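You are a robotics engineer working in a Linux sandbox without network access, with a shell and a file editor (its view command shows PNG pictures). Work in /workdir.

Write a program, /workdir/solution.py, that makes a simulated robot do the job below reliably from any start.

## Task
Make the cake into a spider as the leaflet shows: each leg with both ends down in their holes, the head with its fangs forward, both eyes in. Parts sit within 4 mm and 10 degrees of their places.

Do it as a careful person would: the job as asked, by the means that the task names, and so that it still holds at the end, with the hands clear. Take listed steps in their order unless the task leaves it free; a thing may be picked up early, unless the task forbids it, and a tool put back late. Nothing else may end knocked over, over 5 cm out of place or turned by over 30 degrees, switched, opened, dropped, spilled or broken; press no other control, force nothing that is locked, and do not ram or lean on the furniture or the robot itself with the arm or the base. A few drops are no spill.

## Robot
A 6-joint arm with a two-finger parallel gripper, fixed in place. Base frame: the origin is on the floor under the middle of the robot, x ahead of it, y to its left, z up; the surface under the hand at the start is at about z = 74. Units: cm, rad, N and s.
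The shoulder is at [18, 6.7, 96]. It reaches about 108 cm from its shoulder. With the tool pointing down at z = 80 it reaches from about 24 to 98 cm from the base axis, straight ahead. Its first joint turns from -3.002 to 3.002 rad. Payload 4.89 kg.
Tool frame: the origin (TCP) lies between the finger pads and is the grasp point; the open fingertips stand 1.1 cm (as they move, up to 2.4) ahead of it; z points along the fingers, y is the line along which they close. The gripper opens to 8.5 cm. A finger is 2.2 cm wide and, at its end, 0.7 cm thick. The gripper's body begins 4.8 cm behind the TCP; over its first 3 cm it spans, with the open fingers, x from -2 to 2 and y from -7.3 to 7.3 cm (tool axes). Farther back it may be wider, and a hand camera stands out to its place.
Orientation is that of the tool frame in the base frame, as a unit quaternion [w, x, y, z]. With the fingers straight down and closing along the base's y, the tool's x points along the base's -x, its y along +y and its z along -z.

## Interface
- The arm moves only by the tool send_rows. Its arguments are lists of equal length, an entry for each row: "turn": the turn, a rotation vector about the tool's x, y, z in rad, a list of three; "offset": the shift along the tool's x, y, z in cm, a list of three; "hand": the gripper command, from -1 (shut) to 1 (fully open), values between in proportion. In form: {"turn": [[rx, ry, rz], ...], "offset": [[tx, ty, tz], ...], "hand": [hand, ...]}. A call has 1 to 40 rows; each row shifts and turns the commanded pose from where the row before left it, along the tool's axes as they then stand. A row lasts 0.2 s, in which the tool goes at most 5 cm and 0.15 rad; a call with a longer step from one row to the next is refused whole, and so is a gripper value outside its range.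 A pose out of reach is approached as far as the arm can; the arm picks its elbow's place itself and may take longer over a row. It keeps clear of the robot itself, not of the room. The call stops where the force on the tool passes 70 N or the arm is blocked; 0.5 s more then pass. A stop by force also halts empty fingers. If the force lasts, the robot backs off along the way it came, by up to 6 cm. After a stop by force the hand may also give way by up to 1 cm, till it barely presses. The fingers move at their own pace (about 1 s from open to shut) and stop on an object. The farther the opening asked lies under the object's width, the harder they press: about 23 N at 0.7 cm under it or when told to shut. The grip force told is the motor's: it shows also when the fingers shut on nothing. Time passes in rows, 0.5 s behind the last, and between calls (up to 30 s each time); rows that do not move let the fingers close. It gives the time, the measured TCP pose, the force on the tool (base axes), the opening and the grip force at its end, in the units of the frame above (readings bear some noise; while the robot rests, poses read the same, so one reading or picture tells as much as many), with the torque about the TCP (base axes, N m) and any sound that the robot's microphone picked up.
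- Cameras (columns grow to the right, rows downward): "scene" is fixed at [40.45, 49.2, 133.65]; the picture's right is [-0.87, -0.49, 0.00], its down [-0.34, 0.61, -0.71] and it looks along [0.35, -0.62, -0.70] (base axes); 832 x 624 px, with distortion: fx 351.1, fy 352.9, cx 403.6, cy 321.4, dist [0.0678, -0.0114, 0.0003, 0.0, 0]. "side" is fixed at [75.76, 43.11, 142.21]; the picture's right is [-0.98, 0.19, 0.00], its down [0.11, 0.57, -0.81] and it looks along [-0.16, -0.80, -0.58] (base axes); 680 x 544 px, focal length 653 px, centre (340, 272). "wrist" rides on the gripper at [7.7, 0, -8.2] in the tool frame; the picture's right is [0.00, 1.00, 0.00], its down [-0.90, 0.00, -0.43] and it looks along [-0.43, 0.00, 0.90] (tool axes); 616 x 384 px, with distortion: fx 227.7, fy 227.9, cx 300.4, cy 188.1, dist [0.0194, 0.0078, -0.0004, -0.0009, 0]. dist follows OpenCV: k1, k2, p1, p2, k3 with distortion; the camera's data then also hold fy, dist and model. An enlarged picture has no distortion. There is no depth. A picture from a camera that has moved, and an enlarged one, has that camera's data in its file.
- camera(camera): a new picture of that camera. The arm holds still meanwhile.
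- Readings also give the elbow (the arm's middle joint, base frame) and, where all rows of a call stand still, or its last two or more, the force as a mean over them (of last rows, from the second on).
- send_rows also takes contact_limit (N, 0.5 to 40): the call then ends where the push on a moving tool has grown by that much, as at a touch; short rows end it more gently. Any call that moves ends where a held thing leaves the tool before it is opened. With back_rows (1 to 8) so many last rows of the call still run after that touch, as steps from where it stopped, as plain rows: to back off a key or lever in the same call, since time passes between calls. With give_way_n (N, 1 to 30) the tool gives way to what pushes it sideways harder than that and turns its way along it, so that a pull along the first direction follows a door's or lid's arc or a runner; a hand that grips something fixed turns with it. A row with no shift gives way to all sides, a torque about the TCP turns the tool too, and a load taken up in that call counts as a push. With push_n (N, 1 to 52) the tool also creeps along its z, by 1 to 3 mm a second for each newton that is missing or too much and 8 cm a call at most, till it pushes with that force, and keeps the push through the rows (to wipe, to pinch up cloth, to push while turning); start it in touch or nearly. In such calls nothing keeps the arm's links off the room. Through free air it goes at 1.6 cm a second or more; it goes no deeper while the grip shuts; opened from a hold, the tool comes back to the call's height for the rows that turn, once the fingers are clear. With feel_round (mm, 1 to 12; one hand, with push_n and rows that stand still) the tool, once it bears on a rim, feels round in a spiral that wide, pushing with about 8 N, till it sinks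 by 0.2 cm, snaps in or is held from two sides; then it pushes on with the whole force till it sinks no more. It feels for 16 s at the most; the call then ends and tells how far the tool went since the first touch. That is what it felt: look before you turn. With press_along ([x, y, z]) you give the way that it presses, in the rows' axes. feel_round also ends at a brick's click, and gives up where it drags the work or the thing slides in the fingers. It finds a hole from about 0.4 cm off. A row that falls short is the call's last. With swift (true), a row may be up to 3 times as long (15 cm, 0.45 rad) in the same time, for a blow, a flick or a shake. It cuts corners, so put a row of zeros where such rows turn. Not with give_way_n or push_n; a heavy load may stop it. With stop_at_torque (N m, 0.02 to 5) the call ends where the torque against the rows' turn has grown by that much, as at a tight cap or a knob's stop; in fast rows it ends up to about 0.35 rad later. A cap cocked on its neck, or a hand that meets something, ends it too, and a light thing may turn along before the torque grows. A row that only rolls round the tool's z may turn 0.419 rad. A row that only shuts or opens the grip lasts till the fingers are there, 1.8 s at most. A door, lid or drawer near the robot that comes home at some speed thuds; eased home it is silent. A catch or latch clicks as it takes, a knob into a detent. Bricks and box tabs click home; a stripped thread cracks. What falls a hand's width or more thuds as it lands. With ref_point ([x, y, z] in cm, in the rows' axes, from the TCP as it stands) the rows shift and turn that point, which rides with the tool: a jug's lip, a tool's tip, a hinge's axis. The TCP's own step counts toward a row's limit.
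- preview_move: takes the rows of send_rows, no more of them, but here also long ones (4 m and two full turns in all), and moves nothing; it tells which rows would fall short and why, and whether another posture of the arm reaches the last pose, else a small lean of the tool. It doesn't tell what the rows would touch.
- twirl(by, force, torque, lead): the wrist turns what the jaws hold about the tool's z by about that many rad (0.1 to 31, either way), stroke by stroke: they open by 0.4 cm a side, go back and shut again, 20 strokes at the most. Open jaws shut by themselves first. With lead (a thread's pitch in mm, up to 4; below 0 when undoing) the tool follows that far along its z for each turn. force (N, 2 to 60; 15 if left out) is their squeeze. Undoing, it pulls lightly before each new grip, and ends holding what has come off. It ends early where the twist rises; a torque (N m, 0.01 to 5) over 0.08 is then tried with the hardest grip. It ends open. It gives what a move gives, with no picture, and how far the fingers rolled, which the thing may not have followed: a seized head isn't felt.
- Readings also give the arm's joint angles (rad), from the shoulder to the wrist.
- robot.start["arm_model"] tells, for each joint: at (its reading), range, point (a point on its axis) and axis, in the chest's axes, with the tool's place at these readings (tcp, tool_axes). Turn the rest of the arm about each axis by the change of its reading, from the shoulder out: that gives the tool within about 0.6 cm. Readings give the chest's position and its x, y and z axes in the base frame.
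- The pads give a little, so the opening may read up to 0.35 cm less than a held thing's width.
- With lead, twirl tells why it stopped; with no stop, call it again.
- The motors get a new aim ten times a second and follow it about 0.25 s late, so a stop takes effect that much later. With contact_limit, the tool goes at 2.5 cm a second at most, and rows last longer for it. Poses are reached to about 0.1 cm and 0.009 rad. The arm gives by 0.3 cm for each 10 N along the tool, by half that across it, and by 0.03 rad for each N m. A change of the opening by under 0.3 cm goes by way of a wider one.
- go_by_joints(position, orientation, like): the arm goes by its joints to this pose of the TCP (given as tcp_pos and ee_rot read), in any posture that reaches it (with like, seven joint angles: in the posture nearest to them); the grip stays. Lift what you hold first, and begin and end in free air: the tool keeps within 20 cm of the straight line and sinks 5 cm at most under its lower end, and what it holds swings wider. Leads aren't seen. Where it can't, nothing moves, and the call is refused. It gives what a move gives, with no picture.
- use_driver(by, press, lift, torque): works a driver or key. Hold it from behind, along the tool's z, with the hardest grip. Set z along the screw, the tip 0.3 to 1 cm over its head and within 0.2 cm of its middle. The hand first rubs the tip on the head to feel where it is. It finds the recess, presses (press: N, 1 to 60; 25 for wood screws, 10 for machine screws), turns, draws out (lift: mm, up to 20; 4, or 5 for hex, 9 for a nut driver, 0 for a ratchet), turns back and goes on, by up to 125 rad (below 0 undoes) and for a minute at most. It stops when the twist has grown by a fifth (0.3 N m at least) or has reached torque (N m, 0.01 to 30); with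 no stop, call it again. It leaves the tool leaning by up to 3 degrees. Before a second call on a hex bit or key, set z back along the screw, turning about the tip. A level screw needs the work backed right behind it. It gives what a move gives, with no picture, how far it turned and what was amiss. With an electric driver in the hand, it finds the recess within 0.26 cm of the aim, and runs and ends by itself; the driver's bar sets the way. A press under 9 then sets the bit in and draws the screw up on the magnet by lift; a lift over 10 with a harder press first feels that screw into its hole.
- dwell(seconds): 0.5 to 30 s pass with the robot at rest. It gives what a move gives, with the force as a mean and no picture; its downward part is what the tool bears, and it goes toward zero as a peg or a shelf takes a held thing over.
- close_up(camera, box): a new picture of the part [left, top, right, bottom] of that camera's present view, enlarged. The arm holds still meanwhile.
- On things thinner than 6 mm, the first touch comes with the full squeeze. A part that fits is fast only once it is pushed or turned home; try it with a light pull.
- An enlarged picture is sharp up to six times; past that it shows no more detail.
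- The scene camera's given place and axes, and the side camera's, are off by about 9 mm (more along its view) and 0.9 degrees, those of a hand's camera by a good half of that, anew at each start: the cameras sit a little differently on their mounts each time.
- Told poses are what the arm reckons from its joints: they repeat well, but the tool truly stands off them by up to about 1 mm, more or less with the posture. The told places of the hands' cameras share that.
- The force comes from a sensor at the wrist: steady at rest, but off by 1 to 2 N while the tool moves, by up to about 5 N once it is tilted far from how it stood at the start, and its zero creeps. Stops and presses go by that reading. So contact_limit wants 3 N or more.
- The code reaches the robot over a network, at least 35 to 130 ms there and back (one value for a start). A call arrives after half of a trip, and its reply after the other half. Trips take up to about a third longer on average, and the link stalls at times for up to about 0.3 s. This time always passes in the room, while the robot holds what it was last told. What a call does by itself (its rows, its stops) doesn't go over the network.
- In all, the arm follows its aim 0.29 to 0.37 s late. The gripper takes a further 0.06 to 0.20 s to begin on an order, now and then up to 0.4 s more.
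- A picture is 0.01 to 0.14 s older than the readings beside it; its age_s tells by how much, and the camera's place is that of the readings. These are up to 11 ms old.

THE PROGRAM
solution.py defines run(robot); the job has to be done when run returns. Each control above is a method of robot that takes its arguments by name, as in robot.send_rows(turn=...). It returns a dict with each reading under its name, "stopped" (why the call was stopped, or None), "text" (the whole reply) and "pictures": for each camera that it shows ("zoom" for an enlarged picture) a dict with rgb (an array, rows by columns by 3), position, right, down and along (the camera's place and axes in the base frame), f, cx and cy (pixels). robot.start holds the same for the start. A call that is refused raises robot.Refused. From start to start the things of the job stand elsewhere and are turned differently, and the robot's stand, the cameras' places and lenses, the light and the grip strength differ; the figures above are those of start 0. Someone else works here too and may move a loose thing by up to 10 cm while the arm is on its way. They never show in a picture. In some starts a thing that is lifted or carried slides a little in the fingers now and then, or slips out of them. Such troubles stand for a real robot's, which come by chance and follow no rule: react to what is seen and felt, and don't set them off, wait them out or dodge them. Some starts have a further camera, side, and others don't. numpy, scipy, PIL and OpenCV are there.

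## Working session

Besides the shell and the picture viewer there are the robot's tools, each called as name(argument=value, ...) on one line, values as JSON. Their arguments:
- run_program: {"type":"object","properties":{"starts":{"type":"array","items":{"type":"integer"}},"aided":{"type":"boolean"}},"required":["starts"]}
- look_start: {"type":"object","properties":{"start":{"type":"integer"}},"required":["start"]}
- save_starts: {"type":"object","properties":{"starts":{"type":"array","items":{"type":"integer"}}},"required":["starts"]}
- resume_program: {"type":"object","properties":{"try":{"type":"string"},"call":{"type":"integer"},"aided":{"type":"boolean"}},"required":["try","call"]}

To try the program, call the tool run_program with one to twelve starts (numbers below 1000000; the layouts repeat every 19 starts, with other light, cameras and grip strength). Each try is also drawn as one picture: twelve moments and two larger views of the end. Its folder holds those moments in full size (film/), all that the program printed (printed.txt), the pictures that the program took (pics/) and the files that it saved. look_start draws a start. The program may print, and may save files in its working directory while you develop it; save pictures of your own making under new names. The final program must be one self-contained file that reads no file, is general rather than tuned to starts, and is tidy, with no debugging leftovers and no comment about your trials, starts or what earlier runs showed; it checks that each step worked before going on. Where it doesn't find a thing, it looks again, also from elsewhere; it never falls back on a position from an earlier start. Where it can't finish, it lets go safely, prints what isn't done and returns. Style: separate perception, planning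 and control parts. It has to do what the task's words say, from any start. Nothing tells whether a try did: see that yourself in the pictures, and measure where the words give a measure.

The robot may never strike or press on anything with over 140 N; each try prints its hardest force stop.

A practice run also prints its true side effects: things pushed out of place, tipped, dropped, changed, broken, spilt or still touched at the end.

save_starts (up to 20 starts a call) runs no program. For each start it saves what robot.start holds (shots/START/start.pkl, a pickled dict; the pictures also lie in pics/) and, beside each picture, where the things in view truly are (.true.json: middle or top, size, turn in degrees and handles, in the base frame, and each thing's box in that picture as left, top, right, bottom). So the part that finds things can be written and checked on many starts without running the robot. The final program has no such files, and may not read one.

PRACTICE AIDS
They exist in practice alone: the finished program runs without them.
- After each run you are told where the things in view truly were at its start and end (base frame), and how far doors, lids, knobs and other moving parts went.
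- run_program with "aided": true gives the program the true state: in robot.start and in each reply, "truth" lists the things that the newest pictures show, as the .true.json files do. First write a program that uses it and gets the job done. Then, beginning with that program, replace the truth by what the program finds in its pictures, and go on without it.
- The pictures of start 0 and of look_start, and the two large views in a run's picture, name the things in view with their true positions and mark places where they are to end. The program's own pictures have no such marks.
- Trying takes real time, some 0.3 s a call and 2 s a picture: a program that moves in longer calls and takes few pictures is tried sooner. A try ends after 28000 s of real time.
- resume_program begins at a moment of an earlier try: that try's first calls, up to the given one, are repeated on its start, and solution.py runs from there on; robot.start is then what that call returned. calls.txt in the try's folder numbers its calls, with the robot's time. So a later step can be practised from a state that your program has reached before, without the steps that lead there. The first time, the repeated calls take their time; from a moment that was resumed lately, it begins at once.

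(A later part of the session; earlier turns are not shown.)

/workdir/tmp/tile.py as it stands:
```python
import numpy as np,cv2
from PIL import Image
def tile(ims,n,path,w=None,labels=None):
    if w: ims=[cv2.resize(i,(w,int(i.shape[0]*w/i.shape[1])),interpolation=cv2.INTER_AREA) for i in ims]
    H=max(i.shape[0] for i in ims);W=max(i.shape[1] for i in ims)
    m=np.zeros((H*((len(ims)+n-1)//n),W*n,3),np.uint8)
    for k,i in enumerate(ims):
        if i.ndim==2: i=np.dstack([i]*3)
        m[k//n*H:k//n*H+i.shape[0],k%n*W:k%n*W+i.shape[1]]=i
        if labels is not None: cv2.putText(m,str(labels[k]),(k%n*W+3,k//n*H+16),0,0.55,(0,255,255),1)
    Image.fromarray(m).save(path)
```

View /workdir/start0/pics/000_scene.png

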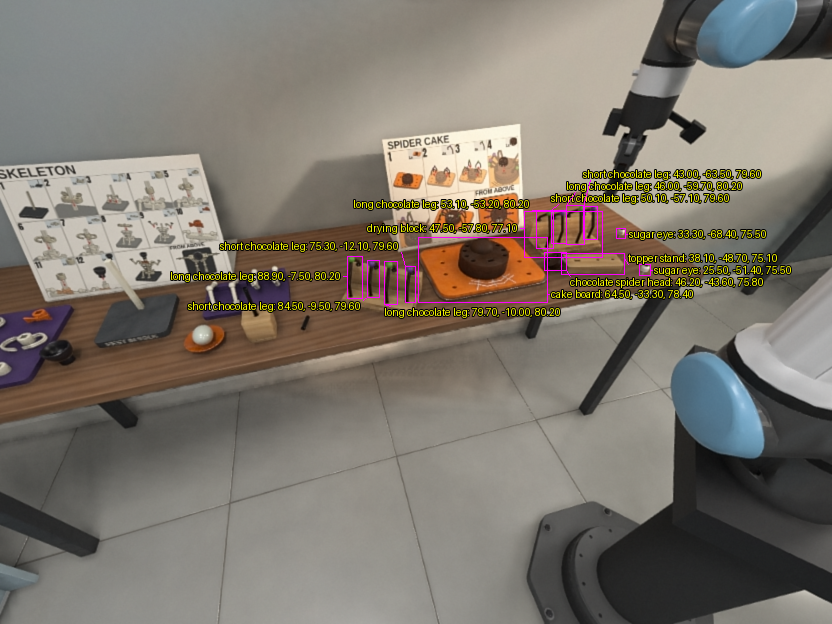

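View /workdir/tmp/m_wrist.png

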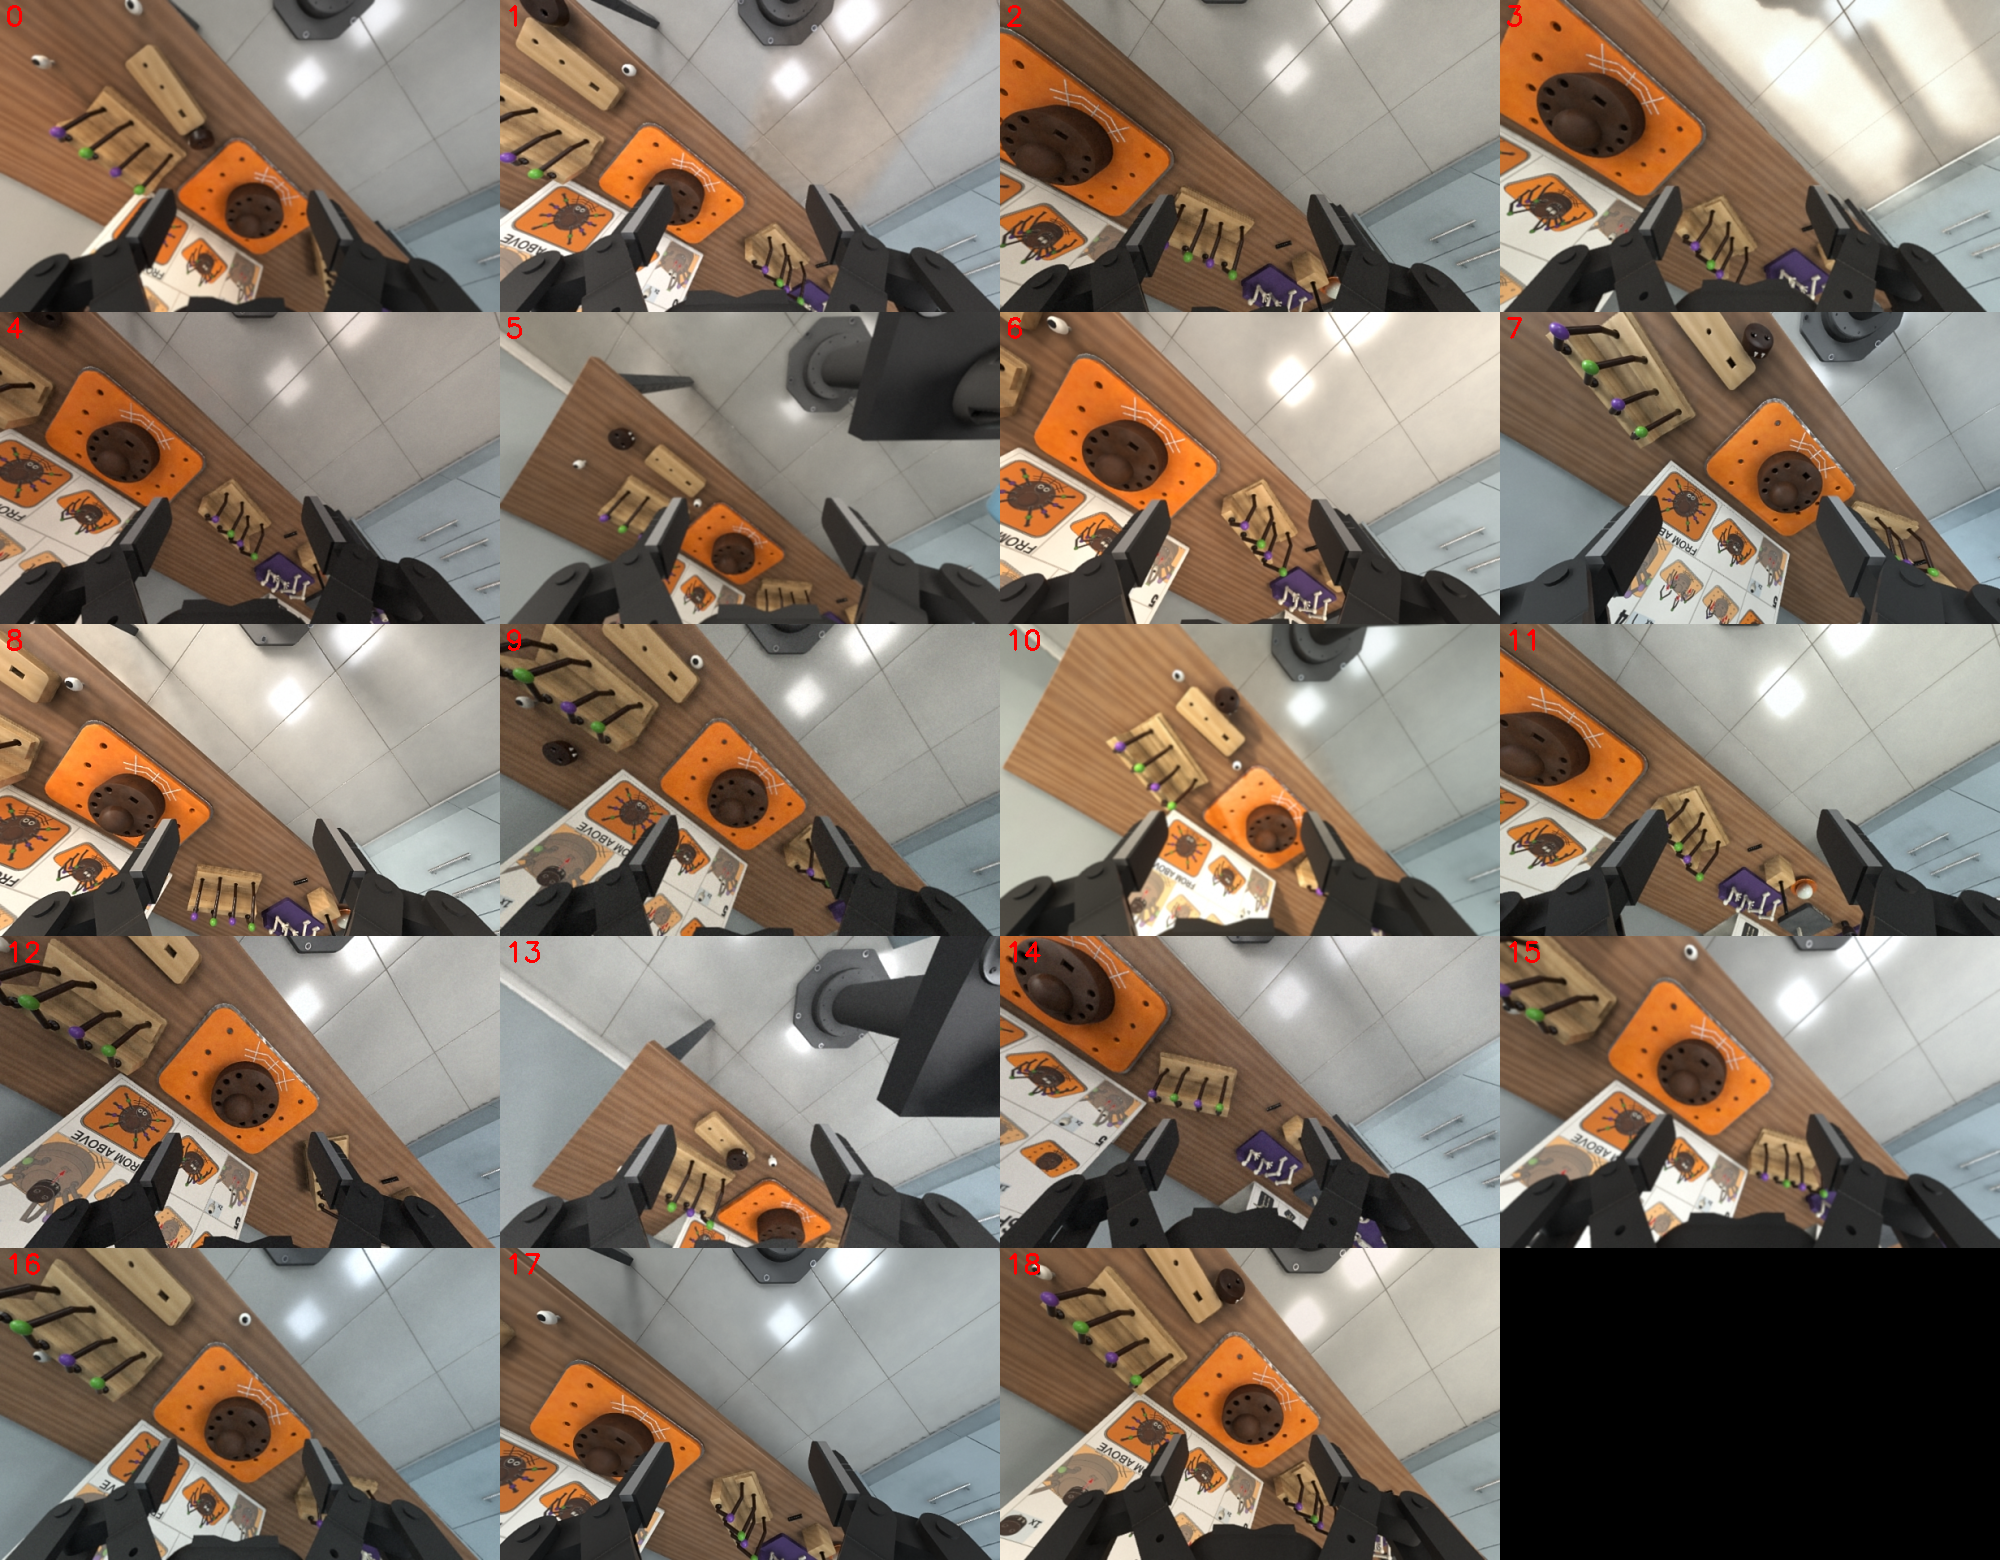

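```bash
cd /workdir; cat tmp/ba3.py; cat tmp/ba4.py; python -c "
import pickle,numpy as np
s=pickle.load(open('shots/0/start.pkl','rb'))
print(s.keys()); print(s['arm_model']); print({k:v for k,v in s['pictures']['wrist'].items() if k!='rgb'})
"; head -60 tmp/all.txt
```

```text
exec(open('/workdir/tmp/fit0.py').read())
g=pickle.load(open('runs/003_start0/geo.pkl','rb')); cal=pickle.load(open('tmp/par_cam.pkl','rb'))
views=[V(p) for p in g['leg']]
for v in views: v.setcal(np.array([cal[k] for k in('cx','cy','cz','rx','ry','rz')]))
def tri(uvs):
    A=np.zeros((3,3));b=np.zeros(3)
    for i,uv in uvs.items():
        v=views[i]; d=unit(v.R@np.r_[(np.array(uv)-v.c)/v.f,1]); M=np.eye(3)-np.outer(d,d); A+=M;b+=M@v.p
    return np.linalg.solve(A,b)
K=tri({0:(292,281),1:(291,247),2:(298,249),3:(309,213),4:(309,162)});A=tri({0:(210,160),1:(212,174),2:(236,101)});H=tri({0:(410,204),1:(410,197),2:(371,263)});C=tri({0:(404,184),1:(404,186),2:(369,245)})
K2=tri({0:(316,322),1:(316,341),2:(222,316),3:(164,227),4:(162,193)});A2=tri({1:(258,276),2:(187,208),3:(183,126),4:(190,142)});H2=tri({0:(394,272),1:(398,302),2:(284,320)})
print(K,A,H,C,K2,A2,H2)
ims=[]
for name,K,A,H,span,ch in(('long',K,A,H,7.25,'g'),('short',K2,A2,H2,5.65,'p')):
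    x0=dict(x=H[0],y=H[1],yaw=np.radians(133),hz=H[2]-80.2,kx=np.linalg.norm((K-H)[:2]),kz=K[2]-80.2,az=A[2]-80.2,span=span,r1=.37,r2=.37,r3=.36,rb=.85,rc=.65,**{k:cal[k] for k in('cx','cy','cz','rx','ry','rz')})
    def model(p,v):
        R,t=pose(p['x'],p['y'],80.2,p['yaw']); e=R.T@(v.p-t); out=[]
        def add(PM,ch,sg,mask=None):
            P,M=PM; out.append((P@R.T+t,M@R.T,ch,sg,np.ones(len(P),bool) if mask is None else mask))
        k=[p['kx'],0,p['kz']]
        add(ball(k,p['rb'],30,e),ch,-1)
        add(rod([0,0,p['hz']],k,p['r1'],15,e,.1,.7),'v',1)
        add(rod(k,[p['span'],0,p['az']],p['r2'],15,e,.3,.95),'v',1)
        add(rod([p['span'],0,p['az']],[p['span'],0,-4.3],p['r3'],10,e,.1,.8),'v',1)
        add(circle([0,0,0.05],p['rc'],20,e),'v',1)
        return out
    par=fit(views,model,x0,['x','y','yaw','hz','kx','kz','az','r1','r2','r3','rb','rc','span'],[8,5,3,3],draw=lambda i:ims.extend([i[0],i[2]]))
    print(name,{k:round(float(v),3) for k,v in par.items()},np.degrees(par['yaw']))
tile(ims,2,'tmp/a.png',800)
exec(open('/workdir/tmp/fit0.py').read())
g=pickle.load(open('runs/004_start3/geo.pkl','rb'))
CK=('cx','cy','cz','rx','ry','rz')
def lathe(prof,e,n):
    """silhouette samples of a convex body of revolution: prof list of (r,z)"""
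    a=np.arange(96)/96*2*np.pi
    P=np.concatenate([np.stack([r*np.cos(a),r*np.sin(a),0*a+z],1) for r,z in prof])
    c=P.mean(0); w=unit(c-e); s=unit(np.cross(w,[.3,.9,.1])); t=np.cross(w,s)
    X=np.stack([(P-e)@s,(P-e)@t],1)/((P-e)@w)[:,None]
    b=np.arange(n)/n*2*np.pi; D=np.stack([np.cos(b),np.sin(b)],1); S=X@D.T; k=S.argmax(0); h=S.max(0)
    return P[k],unit(D[:,:1]*s+D[:,1:]*t-h[:,None]*w)
views=[V(p) for p in g['head']]
x0=dict(x=24.8,y=-65.2,z=75.5,yaw=np.radians(138),R=2.5,h=2.3,bev=.15,hx=.4,hy=1.2,hr=.35,hd=.2,ro=.55,**{k:0 for k in CK})
def model(p,v):
    R,t=pose(p['x'],p['y'],p['z'],p['yaw']); e=R.T@(v.p-t); out=[]
    def add(PM,ch,sg,mask=None):
        P,M=PM; out.append((P@R.T+t,M@R.T,ch,sg,np.ones(len(P),bool) if mask is None else mask))
    add(lathe([(p['R'],0),(p['R'],p['h']-p['bev']),(p['R']-p['bev'],p['h'])],e,80),'r',1)
    for s in(1,-1): add(circle([p['hx'],s*p['hy'],p['h']-p['hd']],p['hr'],16,e),'lv',1)
    return out
pr={k:(0,.3 if k[0]=='c' else .006) for k in CK}
par=fit(views,model,x0,['x','y','yaw',*CK],[40,25,12],pr)
ims=[]
par=fit(views,model,par,['x','y','z','yaw','h','bev','hx','hy','hr','hd',*CK],[12,8,5,4,4],pr,draw=lambda i:ims.extend([i[0],i[2],i[5]]))
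print({k:round(float(v),3) for k,v in par.items()},np.degrees(par['yaw']))
def tri(uvs):
    A=np.zeros((3,3));b=np.zeros(3)
    for i,uv in uvs.items():
        v=views[i]; d=unit(v.R@np.r_[(np.array(uv)-v.c)/v.f,1]); M=np.eye(3)-np.outer(d,d); A+=M;b+=M@v.p
    return np.linalg.solve(A,b)
R,t=pose(par['x'],par['y'],par['z'],par['yaw'])
# unwrap wall
v=views[5]; A,Z=np.meshgrid(np.arange(-1,1,.004),np.arange(2.6,-.4,-.01)); P=np.stack([2.55*np.cos(A),2.55*np.sin(A),Z],-1)@R.T+t
uv=v.proj(P).astype(np.float32); un=cv2.remap(v.rgb,uv[...,0],uv[...,1],cv2.INTER_LINEAR)
n,l,st,ce=cv2.connectedComponentsWithStats((un.min(2)>170).astype(np.uint8))
for i in range(1,n): print('fang ang',-1+.004*ce[i,0],'z',2.6-.01*ce[i,1],'top',2.6-.01*st[i,1],'h',st[i,3]*.01,'w',st[i,2]*.004*2.55)
views=[V(p) for p in g['eye']]
x0=dict(x=43.2,y=-48.1,z=74,R=.95,r0=.7,z0=1.2,z1=1.45,z2=2.3,r3=.75,z3=2.7,r4=.5,z4=2.85,zp=2.85,rp=.5,rs=.28,**{k:par[k] for k in CK})
def model(p,v):
    R,t=pose(p['x'],p['y'],p['z'],0); e=R.T@(v.p-t); out=[]
    def add(PM,ch,sg,mask=None):
        P,M=PM; out.append((P@R.T+t,M@R.T,ch,sg,np.ones(len(P),bool) if mask is None else mask))
    add(lathe([(p['r0'],p['z0']),(p['R'],p['z1']),(p['R'],p['z2']),(p['r3'],p['z3']),(p['r4'],p['z4'])],e,60),'b',-1)
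    add(circle([0,0,p['zp']],p['rp'],24,e),'b',1)
    add(rod([0,0,0],[0,0,.3],p['rs'],4,e),'b',-1,np.full(8,np.hypot(*e[:2])/e[2]>.6))
    return out
par=fit(views,model,x0,['x','y'],[40,25,12])
par=fit(views,model,par,['x','y','z0','z1','z2','z3','r0','r3','zp','rp','rs'],[12,8,5,4,4],draw=lambda i:ims.extend([i[0],i[2],i[5]]))
print({k:round(float(v),3) for k,v in par.items()})
tile([i[:,200:1030] for i in ims],3,'tmp/a.png',500)
dict_keys(['stopped', 'text', 't', 'tcp_pos', 'ee_rot', 'ft_force', 'torque', 'opening', 'finger_force', 'joint angles', 'elbow', 'chest position', 'chest axes', 'pictures', 'arm_model'])
{'at': [-1.06116, -0.00087, 0.0, 1.87972, 1.87885, 1.57027, -1.06273], 'range': [[-2.96706, 2.96706], [-1.65806, 1.95477], [0.0, 0.0], [0.03491, 2.86234], [-1.15192, 4.76475], [-2.96706, 2.96706], [-3.05433, 3.05433]], 'point': [[6.0, 0.0, 0.0], [18.05, 6.73, 0.0], [18.05, 6.73, 0.0], [6.59, 0.37, 42.5], [24.82, -32.24, 30.61], [35.9, -26.04, 30.61], [40.78, -34.77, 20.61]], 'axis': [[0.0, 0.0, 1.0], [0.873, 0.4878, 0.0], [0.0, 0.0, 0.0], [0.873, 0.4878, 0.0], [-0.873, -0.4878, 0.0], [-0.4878, 0.873, 0.0002], [0.0004, 0.0004, -1.0]], 'slides': [False, False, False, False, False, False, False], 'tcp': [40.79, -34.76, 6.4], 'tool_axes': [[-1.0, -0.0014, -0.0004], [-0.0014, 1.0, 0.0004], [0.0004, 0.0004, -1.0]]}
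{'position': array([ 33.16, -34.76, 110.6 ]), 'right': array([-2.7e-03,  1.0e+00,  1.0e-04]), 'down': array([0.9022, 0.0024, 0.4312]), 'along': array([ 0.4312,  0.0013, -0.9022]), 'f': 227.7, 'cx': 300.4, 'cy': 188.1, 'fy': 227.9, 'dist': array([ 0.0194,  0.0078, -0.0004, -0.0009,  0.    ]), 'model': 'radial', 'age_s': 0.042}
== 0 [40.82, -34.72, 102.39] [0.0, -0.001, 1.0, 0.0] [-1.061, 0.0, 0.0, 1.88, 1.878, 1.571, -1.063] ['scene', 'wrist', 'side'] [0.0, 0.0, 96.0] [1.0, 0.0004, 0.0] [ 40.45  49.2  133.65] [18.05, 6.73, 0.0]
    long chocolate leg [88.9, -7.5, 80.2] [8.7, 1.7, 10.7] 105.0 0 [74.8, 85.6] 
    short chocolate leg [84.5, -9.5, 79.6] [7.1, 1.7, 9.6] 105.0 0 [74.8, 84.5] 
    long chocolate leg [79.7, -10.0, 80.2] [8.7, 1.7, 10.7] 105.0 0 [74.8, 85.6] 
    short chocolate leg [75.3, -12.1, 79.6] [7.1, 1.7, 9.6] 105.0 0 [74.8, 84.5] 
    long chocolate leg [53.1, -53.2, 80.2] [8.7, 1.7, 10.7] 133.0 0 [74.8, 85.6] 
    short chocolate leg [50.1, -57.1, 79.6] [7.1, 1.7, 9.6] 133.0 0 [74.8, 84.5] 
    long chocolate leg [46.0, -59.7, 80.2] [8.7, 1.7, 10.7] 133.0 0 [74.8, 85.6] 
    short chocolate leg [43.0, -63.5, 79.6] [7.1, 1.7, 9.6] 133.0 0 [74.8, 84.5] 
    chocolate spider head [46.2, -43.6, 75.8] [5.0, 5.0, 3.8] 17.0 45 [72.4, 79.1] 
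    sugar eye [33.3, -68.4, 75.5] [1.9, 1.9, 3.0] 3.0 0 [74.0, 77.0] 
    sugar eye [25.5, -51.4, 75.5] [1.9, 1.9, 3.0] 155.0 0 [74.0, 77.0] 
    topper stand [38.1, -48.7, 75.1] [15.0, 6.0, 2.3] -149.0 0 [74.0, 76.3] 
    cake board [64.5, -33.3, 78.4] [31.2, 23.2, 8.8] -135.0 0 [74.0, 82.8] 
    drying block [47.5, -57.8, 77.1] [19.0, 11.2, 6.2] -137.0 0 [74.0, 80.2] 
== 1 [39.86, -20.33, 104.5] [-0.001, 0.003, 1.0, -0.001] [-0.885, -0.265, 0.0, 2.049, 1.785, 1.573, -0.881] ['scene', 'wrist', 'side'] [0.0, -0.0, 95.99] [1.0, 0.0004, 0.0] [ 40.37 -64.66 149.36] [16.68, 8.73, 0.0]
    long chocolate leg [88.4, -5.4, 80.2] [8.7, 1.7, 10.7] 128.0 0 [74.8, 85.6] 
    short chocolate leg [85.2, -9.0, 79.6] [7.1, 1.7, 9.6] 128.0 0 [74.8, 84.5] 
    long chocolate leg [80.9, -11.3, 80.2] [8.7, 1.7, 10.7] 128.0 0 [74.8, 85.6] 
    short chocolate leg [77.6, -14.9, 79.6] [7.1, 1.7, 9.6] 128.0 0 [74.8, 84.5] 
    long chocolate leg [49.8, -55.6, 80.2] [8.7, 1.7, 10.7] 138.0 0 [74.8, 85.6] 
    short chocolate leg [47.2, -59.7, 79.6] [7.1, 1.7, 9.6] 138.0 0 [74.8, 84.5] 
    long chocolate leg [43.4, -62.7, 80.2] [8.7, 1.7, 10.7] 138.0 0 [74.8, 85.6] 
    short chocolate leg [40.8, -66.8, 79.6] [7.1, 1.7, 9.6] 138.0 0 [74.8, 84.5] 
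    chocolate spider head [24.7, -49.9, 75.9] [5.0, 5.0, 3.8] 23.0 0 [74.0, 77.8] 
    sugar eye [33.2, -40.5, 75.5] [1.9, 1.9, 3.0] -90.0 0 [74.0, 77.0] 
    sugar eye [37.1, -75.8, 75.5] [1.9, 1.9, 3.0] -53.0 0 [74.0, 77.0] 
    cake board [61.0, -36.9, 78.4] [31.2, 23.2, 8.8] -135.0 0 [74.0, 82.8] 
    topper stand [33.3, -50.2, 75.1] [15.0, 6.0, 2.3] -135.0 0 [74.0, 76.3] 
== 2 [55.34, 8.73, 99.32] [0.001, 0.0, 1.0, 0.0] [-0.096, 0.047, 0.0, 1.913, 1.962, 1.571, -0.096] ['scene', 'wrist', 'side'] [-0.0, -0.01, 96.01] [1.0, 0.0004, 0.0] [  5.67 -49.6  133.53] [7.32, 13.74, 0.0]
    long chocolate leg [84.8, 6.4, 80.2] [8.7, 1.7, 10.7] 147.0 0 [74.8, 85.6] 
    short chocolate leg [82.9, 1.9, 79.6] [7.1, 1.7, 9.6] 147.0 0 [74.8, 84.5] 
    long chocolate leg [79.6, -1.6, 80.2] [8.7, 1.7, 10.7] 147.0 0 [74.8, 85.6] 
    short chocolate leg [77.6, -6.1, 79.6] [7.1, 1.7, 9.6] 147.0 0 [74.8, 84.5] 
    long chocolate leg [46.0, -39.2, 80.2] [8.7, 1.7, 10.7] 139.0 0 [74.8, 85.6] 
    short chocolate leg [43.4, -43.3, 79.6] [7.1, 1.7, 9.6] 139.0 0 [74.8, 84.5] 
    long chocolate leg [39.7, -46.4, 80.2] [8.7, 1.7, 10.7] 139.0 0 [74.8, 85.6] 
    short chocolate leg [37.1, -50.6, 79.6] [7.1, 1.7, 9.6] 139.0 0 [74.8, 84.5] 
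    chocolate spider head [37.2, -63.2, 75.9] [5.0, 5.0, 3.8] 49.0 0 [74.0, 77.8] 
    sugar eye [49.6, -50.5, 75.5] [1.9, 1.9, 3.0] 143.0 0 [74.0, 77.0] 
    sugar eye [26.7, -35.0, 75.5] [1.9, 1.9, 3.0] 123.0 0 [74.0, 77.0] 
    drying block [80.5, 0.6, 77.1] [19.0, 11.2, 6.2] -123.0 0 [74.0, 80.2] 
    cake board [61.0, -22.7, 78.4] [31.2, 23.2, 8.8] -135.0 0 [74.0, 82.8] 
    marker cap [88.9, 19.0, 74.5] [1.1, 1.1, 4.2] 25.0 90 [74.0, 75.1] 
== 3 [60.18, -12.1, 99.6] [0.0, 0.0, 1.0, 0.0] [-0.464, 0.173, 0.0, 1.766, 1.939, 1.571, -0.464] ['scene', 'wrist', 'side'] [-0.0, 0.01, 95.98] [1.0, 0.0004, 0.0] [ 22.75  49.06 134.11] [12.17, 12.34, 0.0]
    long chocolate leg [96.4, -14.4, 80.2] [8.7, 1.7, 10.7] 117.0 0 [74.8, 85.6] 
    short chocolate leg [92.5, -17.3, 79.6] [7.1, 1.7, 9.6] 117.0 0 [74.8, 84.5] 
    long chocolate leg [87.9, -18.8, 80.2] [8.7, 1.7, 10.7] 117.0 0 [74.8, 85.6] 
    short chocolate leg [83.9, -21.7, 79.6] [7.1, 1.7, 9.6] 117.0 0 [74.8, 84.5] 
    long chocolate leg [48.3, -57.8, 80.2] [8.7, 1.7, 10.7] 137.0 0 [74.8, 85.6] 
    short chocolate leg [45.7, -61.9, 79.6] [7.1, 1.7, 9.6] 137.0 0 [74.8, 84.5] 
    long chocolate leg [41.8, -64.9, 80.2] [8.7, 1.7, 10.7] 137.0 0 [74.8, 85.6] 
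    short chocolate leg [39.2, -68.9, 79.6] [7.1, 1.7, 9.6] 137.0 0 [74.8, 84.5] 
    chocolate spider head [24.8, -65.2, 75.9] [5.0, 5.0, 3.8] -132.0 0 [74.0, 77.8] 
    sugar eye [26.2, -57.8, 75.5] [1.9, 1.9, 3.0] 134.0 0 [74.0, 77.0] 
    sugar eye [43.2, -48.1, 75.5] [1.9, 1.9, 3.0] -49.0 0 [74.0, 77.0] 
    cake board [61.0, -36.9, 78.4] [31.2, 23.2, 8.8] -135.0 0 [74.0, 82.8] 
    drying block [89.8, -17.3, 77.1] [19.0, 11.2, 6.2] -153.0 0 [74.0, 80.2] 
    marker cap [88.9, 4.8, 74.5] [1.1, 1.1, 4.2] 25.0 90 [74.0, 75.1] 
== 4 [55.66, -6.67, 108.42] [0.0, 0.0, 1.0, 0.0] [-0.405, -0.01, 0.0, 1.733, 1.721, 1.571, -0.405] ['scene', 'wrist', 'side'] [-0.02, -0.0, 96.01] [1.0, 0.0004, 0.0] [ 22.12  63.79 150.13] [11.44, 12.68, 0.0]
```

```bash
cd /workdir; ls runs/006_start2 runs/006_start2/pics | head -40; f=$(ls runs/006_start2/pics/*zoom*.json | head -1); cat $f; echo; head -12 runs/006_start2/calls.txt; df -h . | tail -1; du -sh runs/*; ls -la --time-style=full-iso runs/006_start2 | head -20
```

```text
runs/006_start2:
calls.txt
film
film.png
geo.pkl
pics
printed.txt
solution.py

runs/006_start2/pics:
000_scene.json
000_scene.png
000_side.json
000_side.png
000_wrist.json
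000_wrist.png
013_zoom.json
013_zoom.png
014_wrist.json
014_wrist.png
019_wrist.json
019_wrist.png
033_zoom.json
033_zoom.png
034_wrist.json
034_wrist.png
039_wrist.json
039_wrist.png
053_zoom.json
053_zoom.png
054_wrist.json
054_wrist.png
059_wrist.json
059_wrist.png
072_zoom.json
072_zoom.png
073_wrist.json
073_wrist.png
078_wrist.json
078_wrist.png
{"position": [48.04, -32.37, 95.58], "right": [-0.6541, 0.7563, 0.0019], "down": [0.6838, 0.5904, 0.4288], "along": [0.3233, 0.2818, -0.9034], "f": 614.6, "cx": 309.9, "cy": 159.1, "age_s": 0.041}
1 3.2 s send_rows
2 5.7 s send_rows
3 7.1 s send_rows
4 8.3 s send_rows
5 9.9 s dwell
6 12.6 s send_rows
7 14.4 s send_rows
8 18.4 s send_rows
9 20.1 s send_rows
10 20.2 s close_up
11 20.4 s camera
12 24.1 s send_rows
/dev/vda        252G  1.6G   80G   2% /
8.5M	runs/002_start0
34M	runs/003_start0
19M	runs/004_start3
35M	runs/005_start3
32M	runs/006_start2
total 15156
drwxr-xr-x 4 agent agent     4096 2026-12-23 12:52:44.168115566 +0000 .
drwxr-xr-x 7 agent agent     4096 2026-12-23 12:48:56.404107242 +0000 ..
-rw-r--r-- 1 agent agent     3295 1970-01-01 00:00:00.000000000 +0000 calls.txt
drwxr-xr-x 2 agent agent     4096 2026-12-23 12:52:44.152115566 +0000 film
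-rw-r--r-- 1 agent agent  1384194 1970-01-01 00:00:00.000000000 +0000 film.png
-rw-r--r-- 1 agent agent 14097305 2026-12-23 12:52:29.244115021 +0000 geo.pkl
drwxr-xr-x 2 agent agent     4096 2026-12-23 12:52:29.231262027 +0000 pics
-rw-r--r-- 1 agent agent     4615 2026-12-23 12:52:27.836114970 +0000 printed.txt
-rw-r--r-- 1 agent agent     7586 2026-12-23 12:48:56.408093002 +0000 solution.py
```

```bash
cd /workdir; python - <<'E'
import pickle,numpy as np,sys
sys.path.insert(0,'tmp')
from tile import tile
g=pickle.load(open('runs/006_start2/geo.pkl','rb'))
print([z['tag'] for z in g])
tile([g[i]['rgb'] for i in (0,5,8,9,11,12)],3,'tmp/a.png',600)
E
```

```text
['hover 1.65', 'hover 1.6', 'hover 1.55', 'hover 1.5', 'hover 1.45', 'hover 1.4', 'hover 1.3', 'hover 1.15', 'hover', 'hover', 'in', 'hover', 'hover', 'hover', 'hover', 'end', 'end']
```

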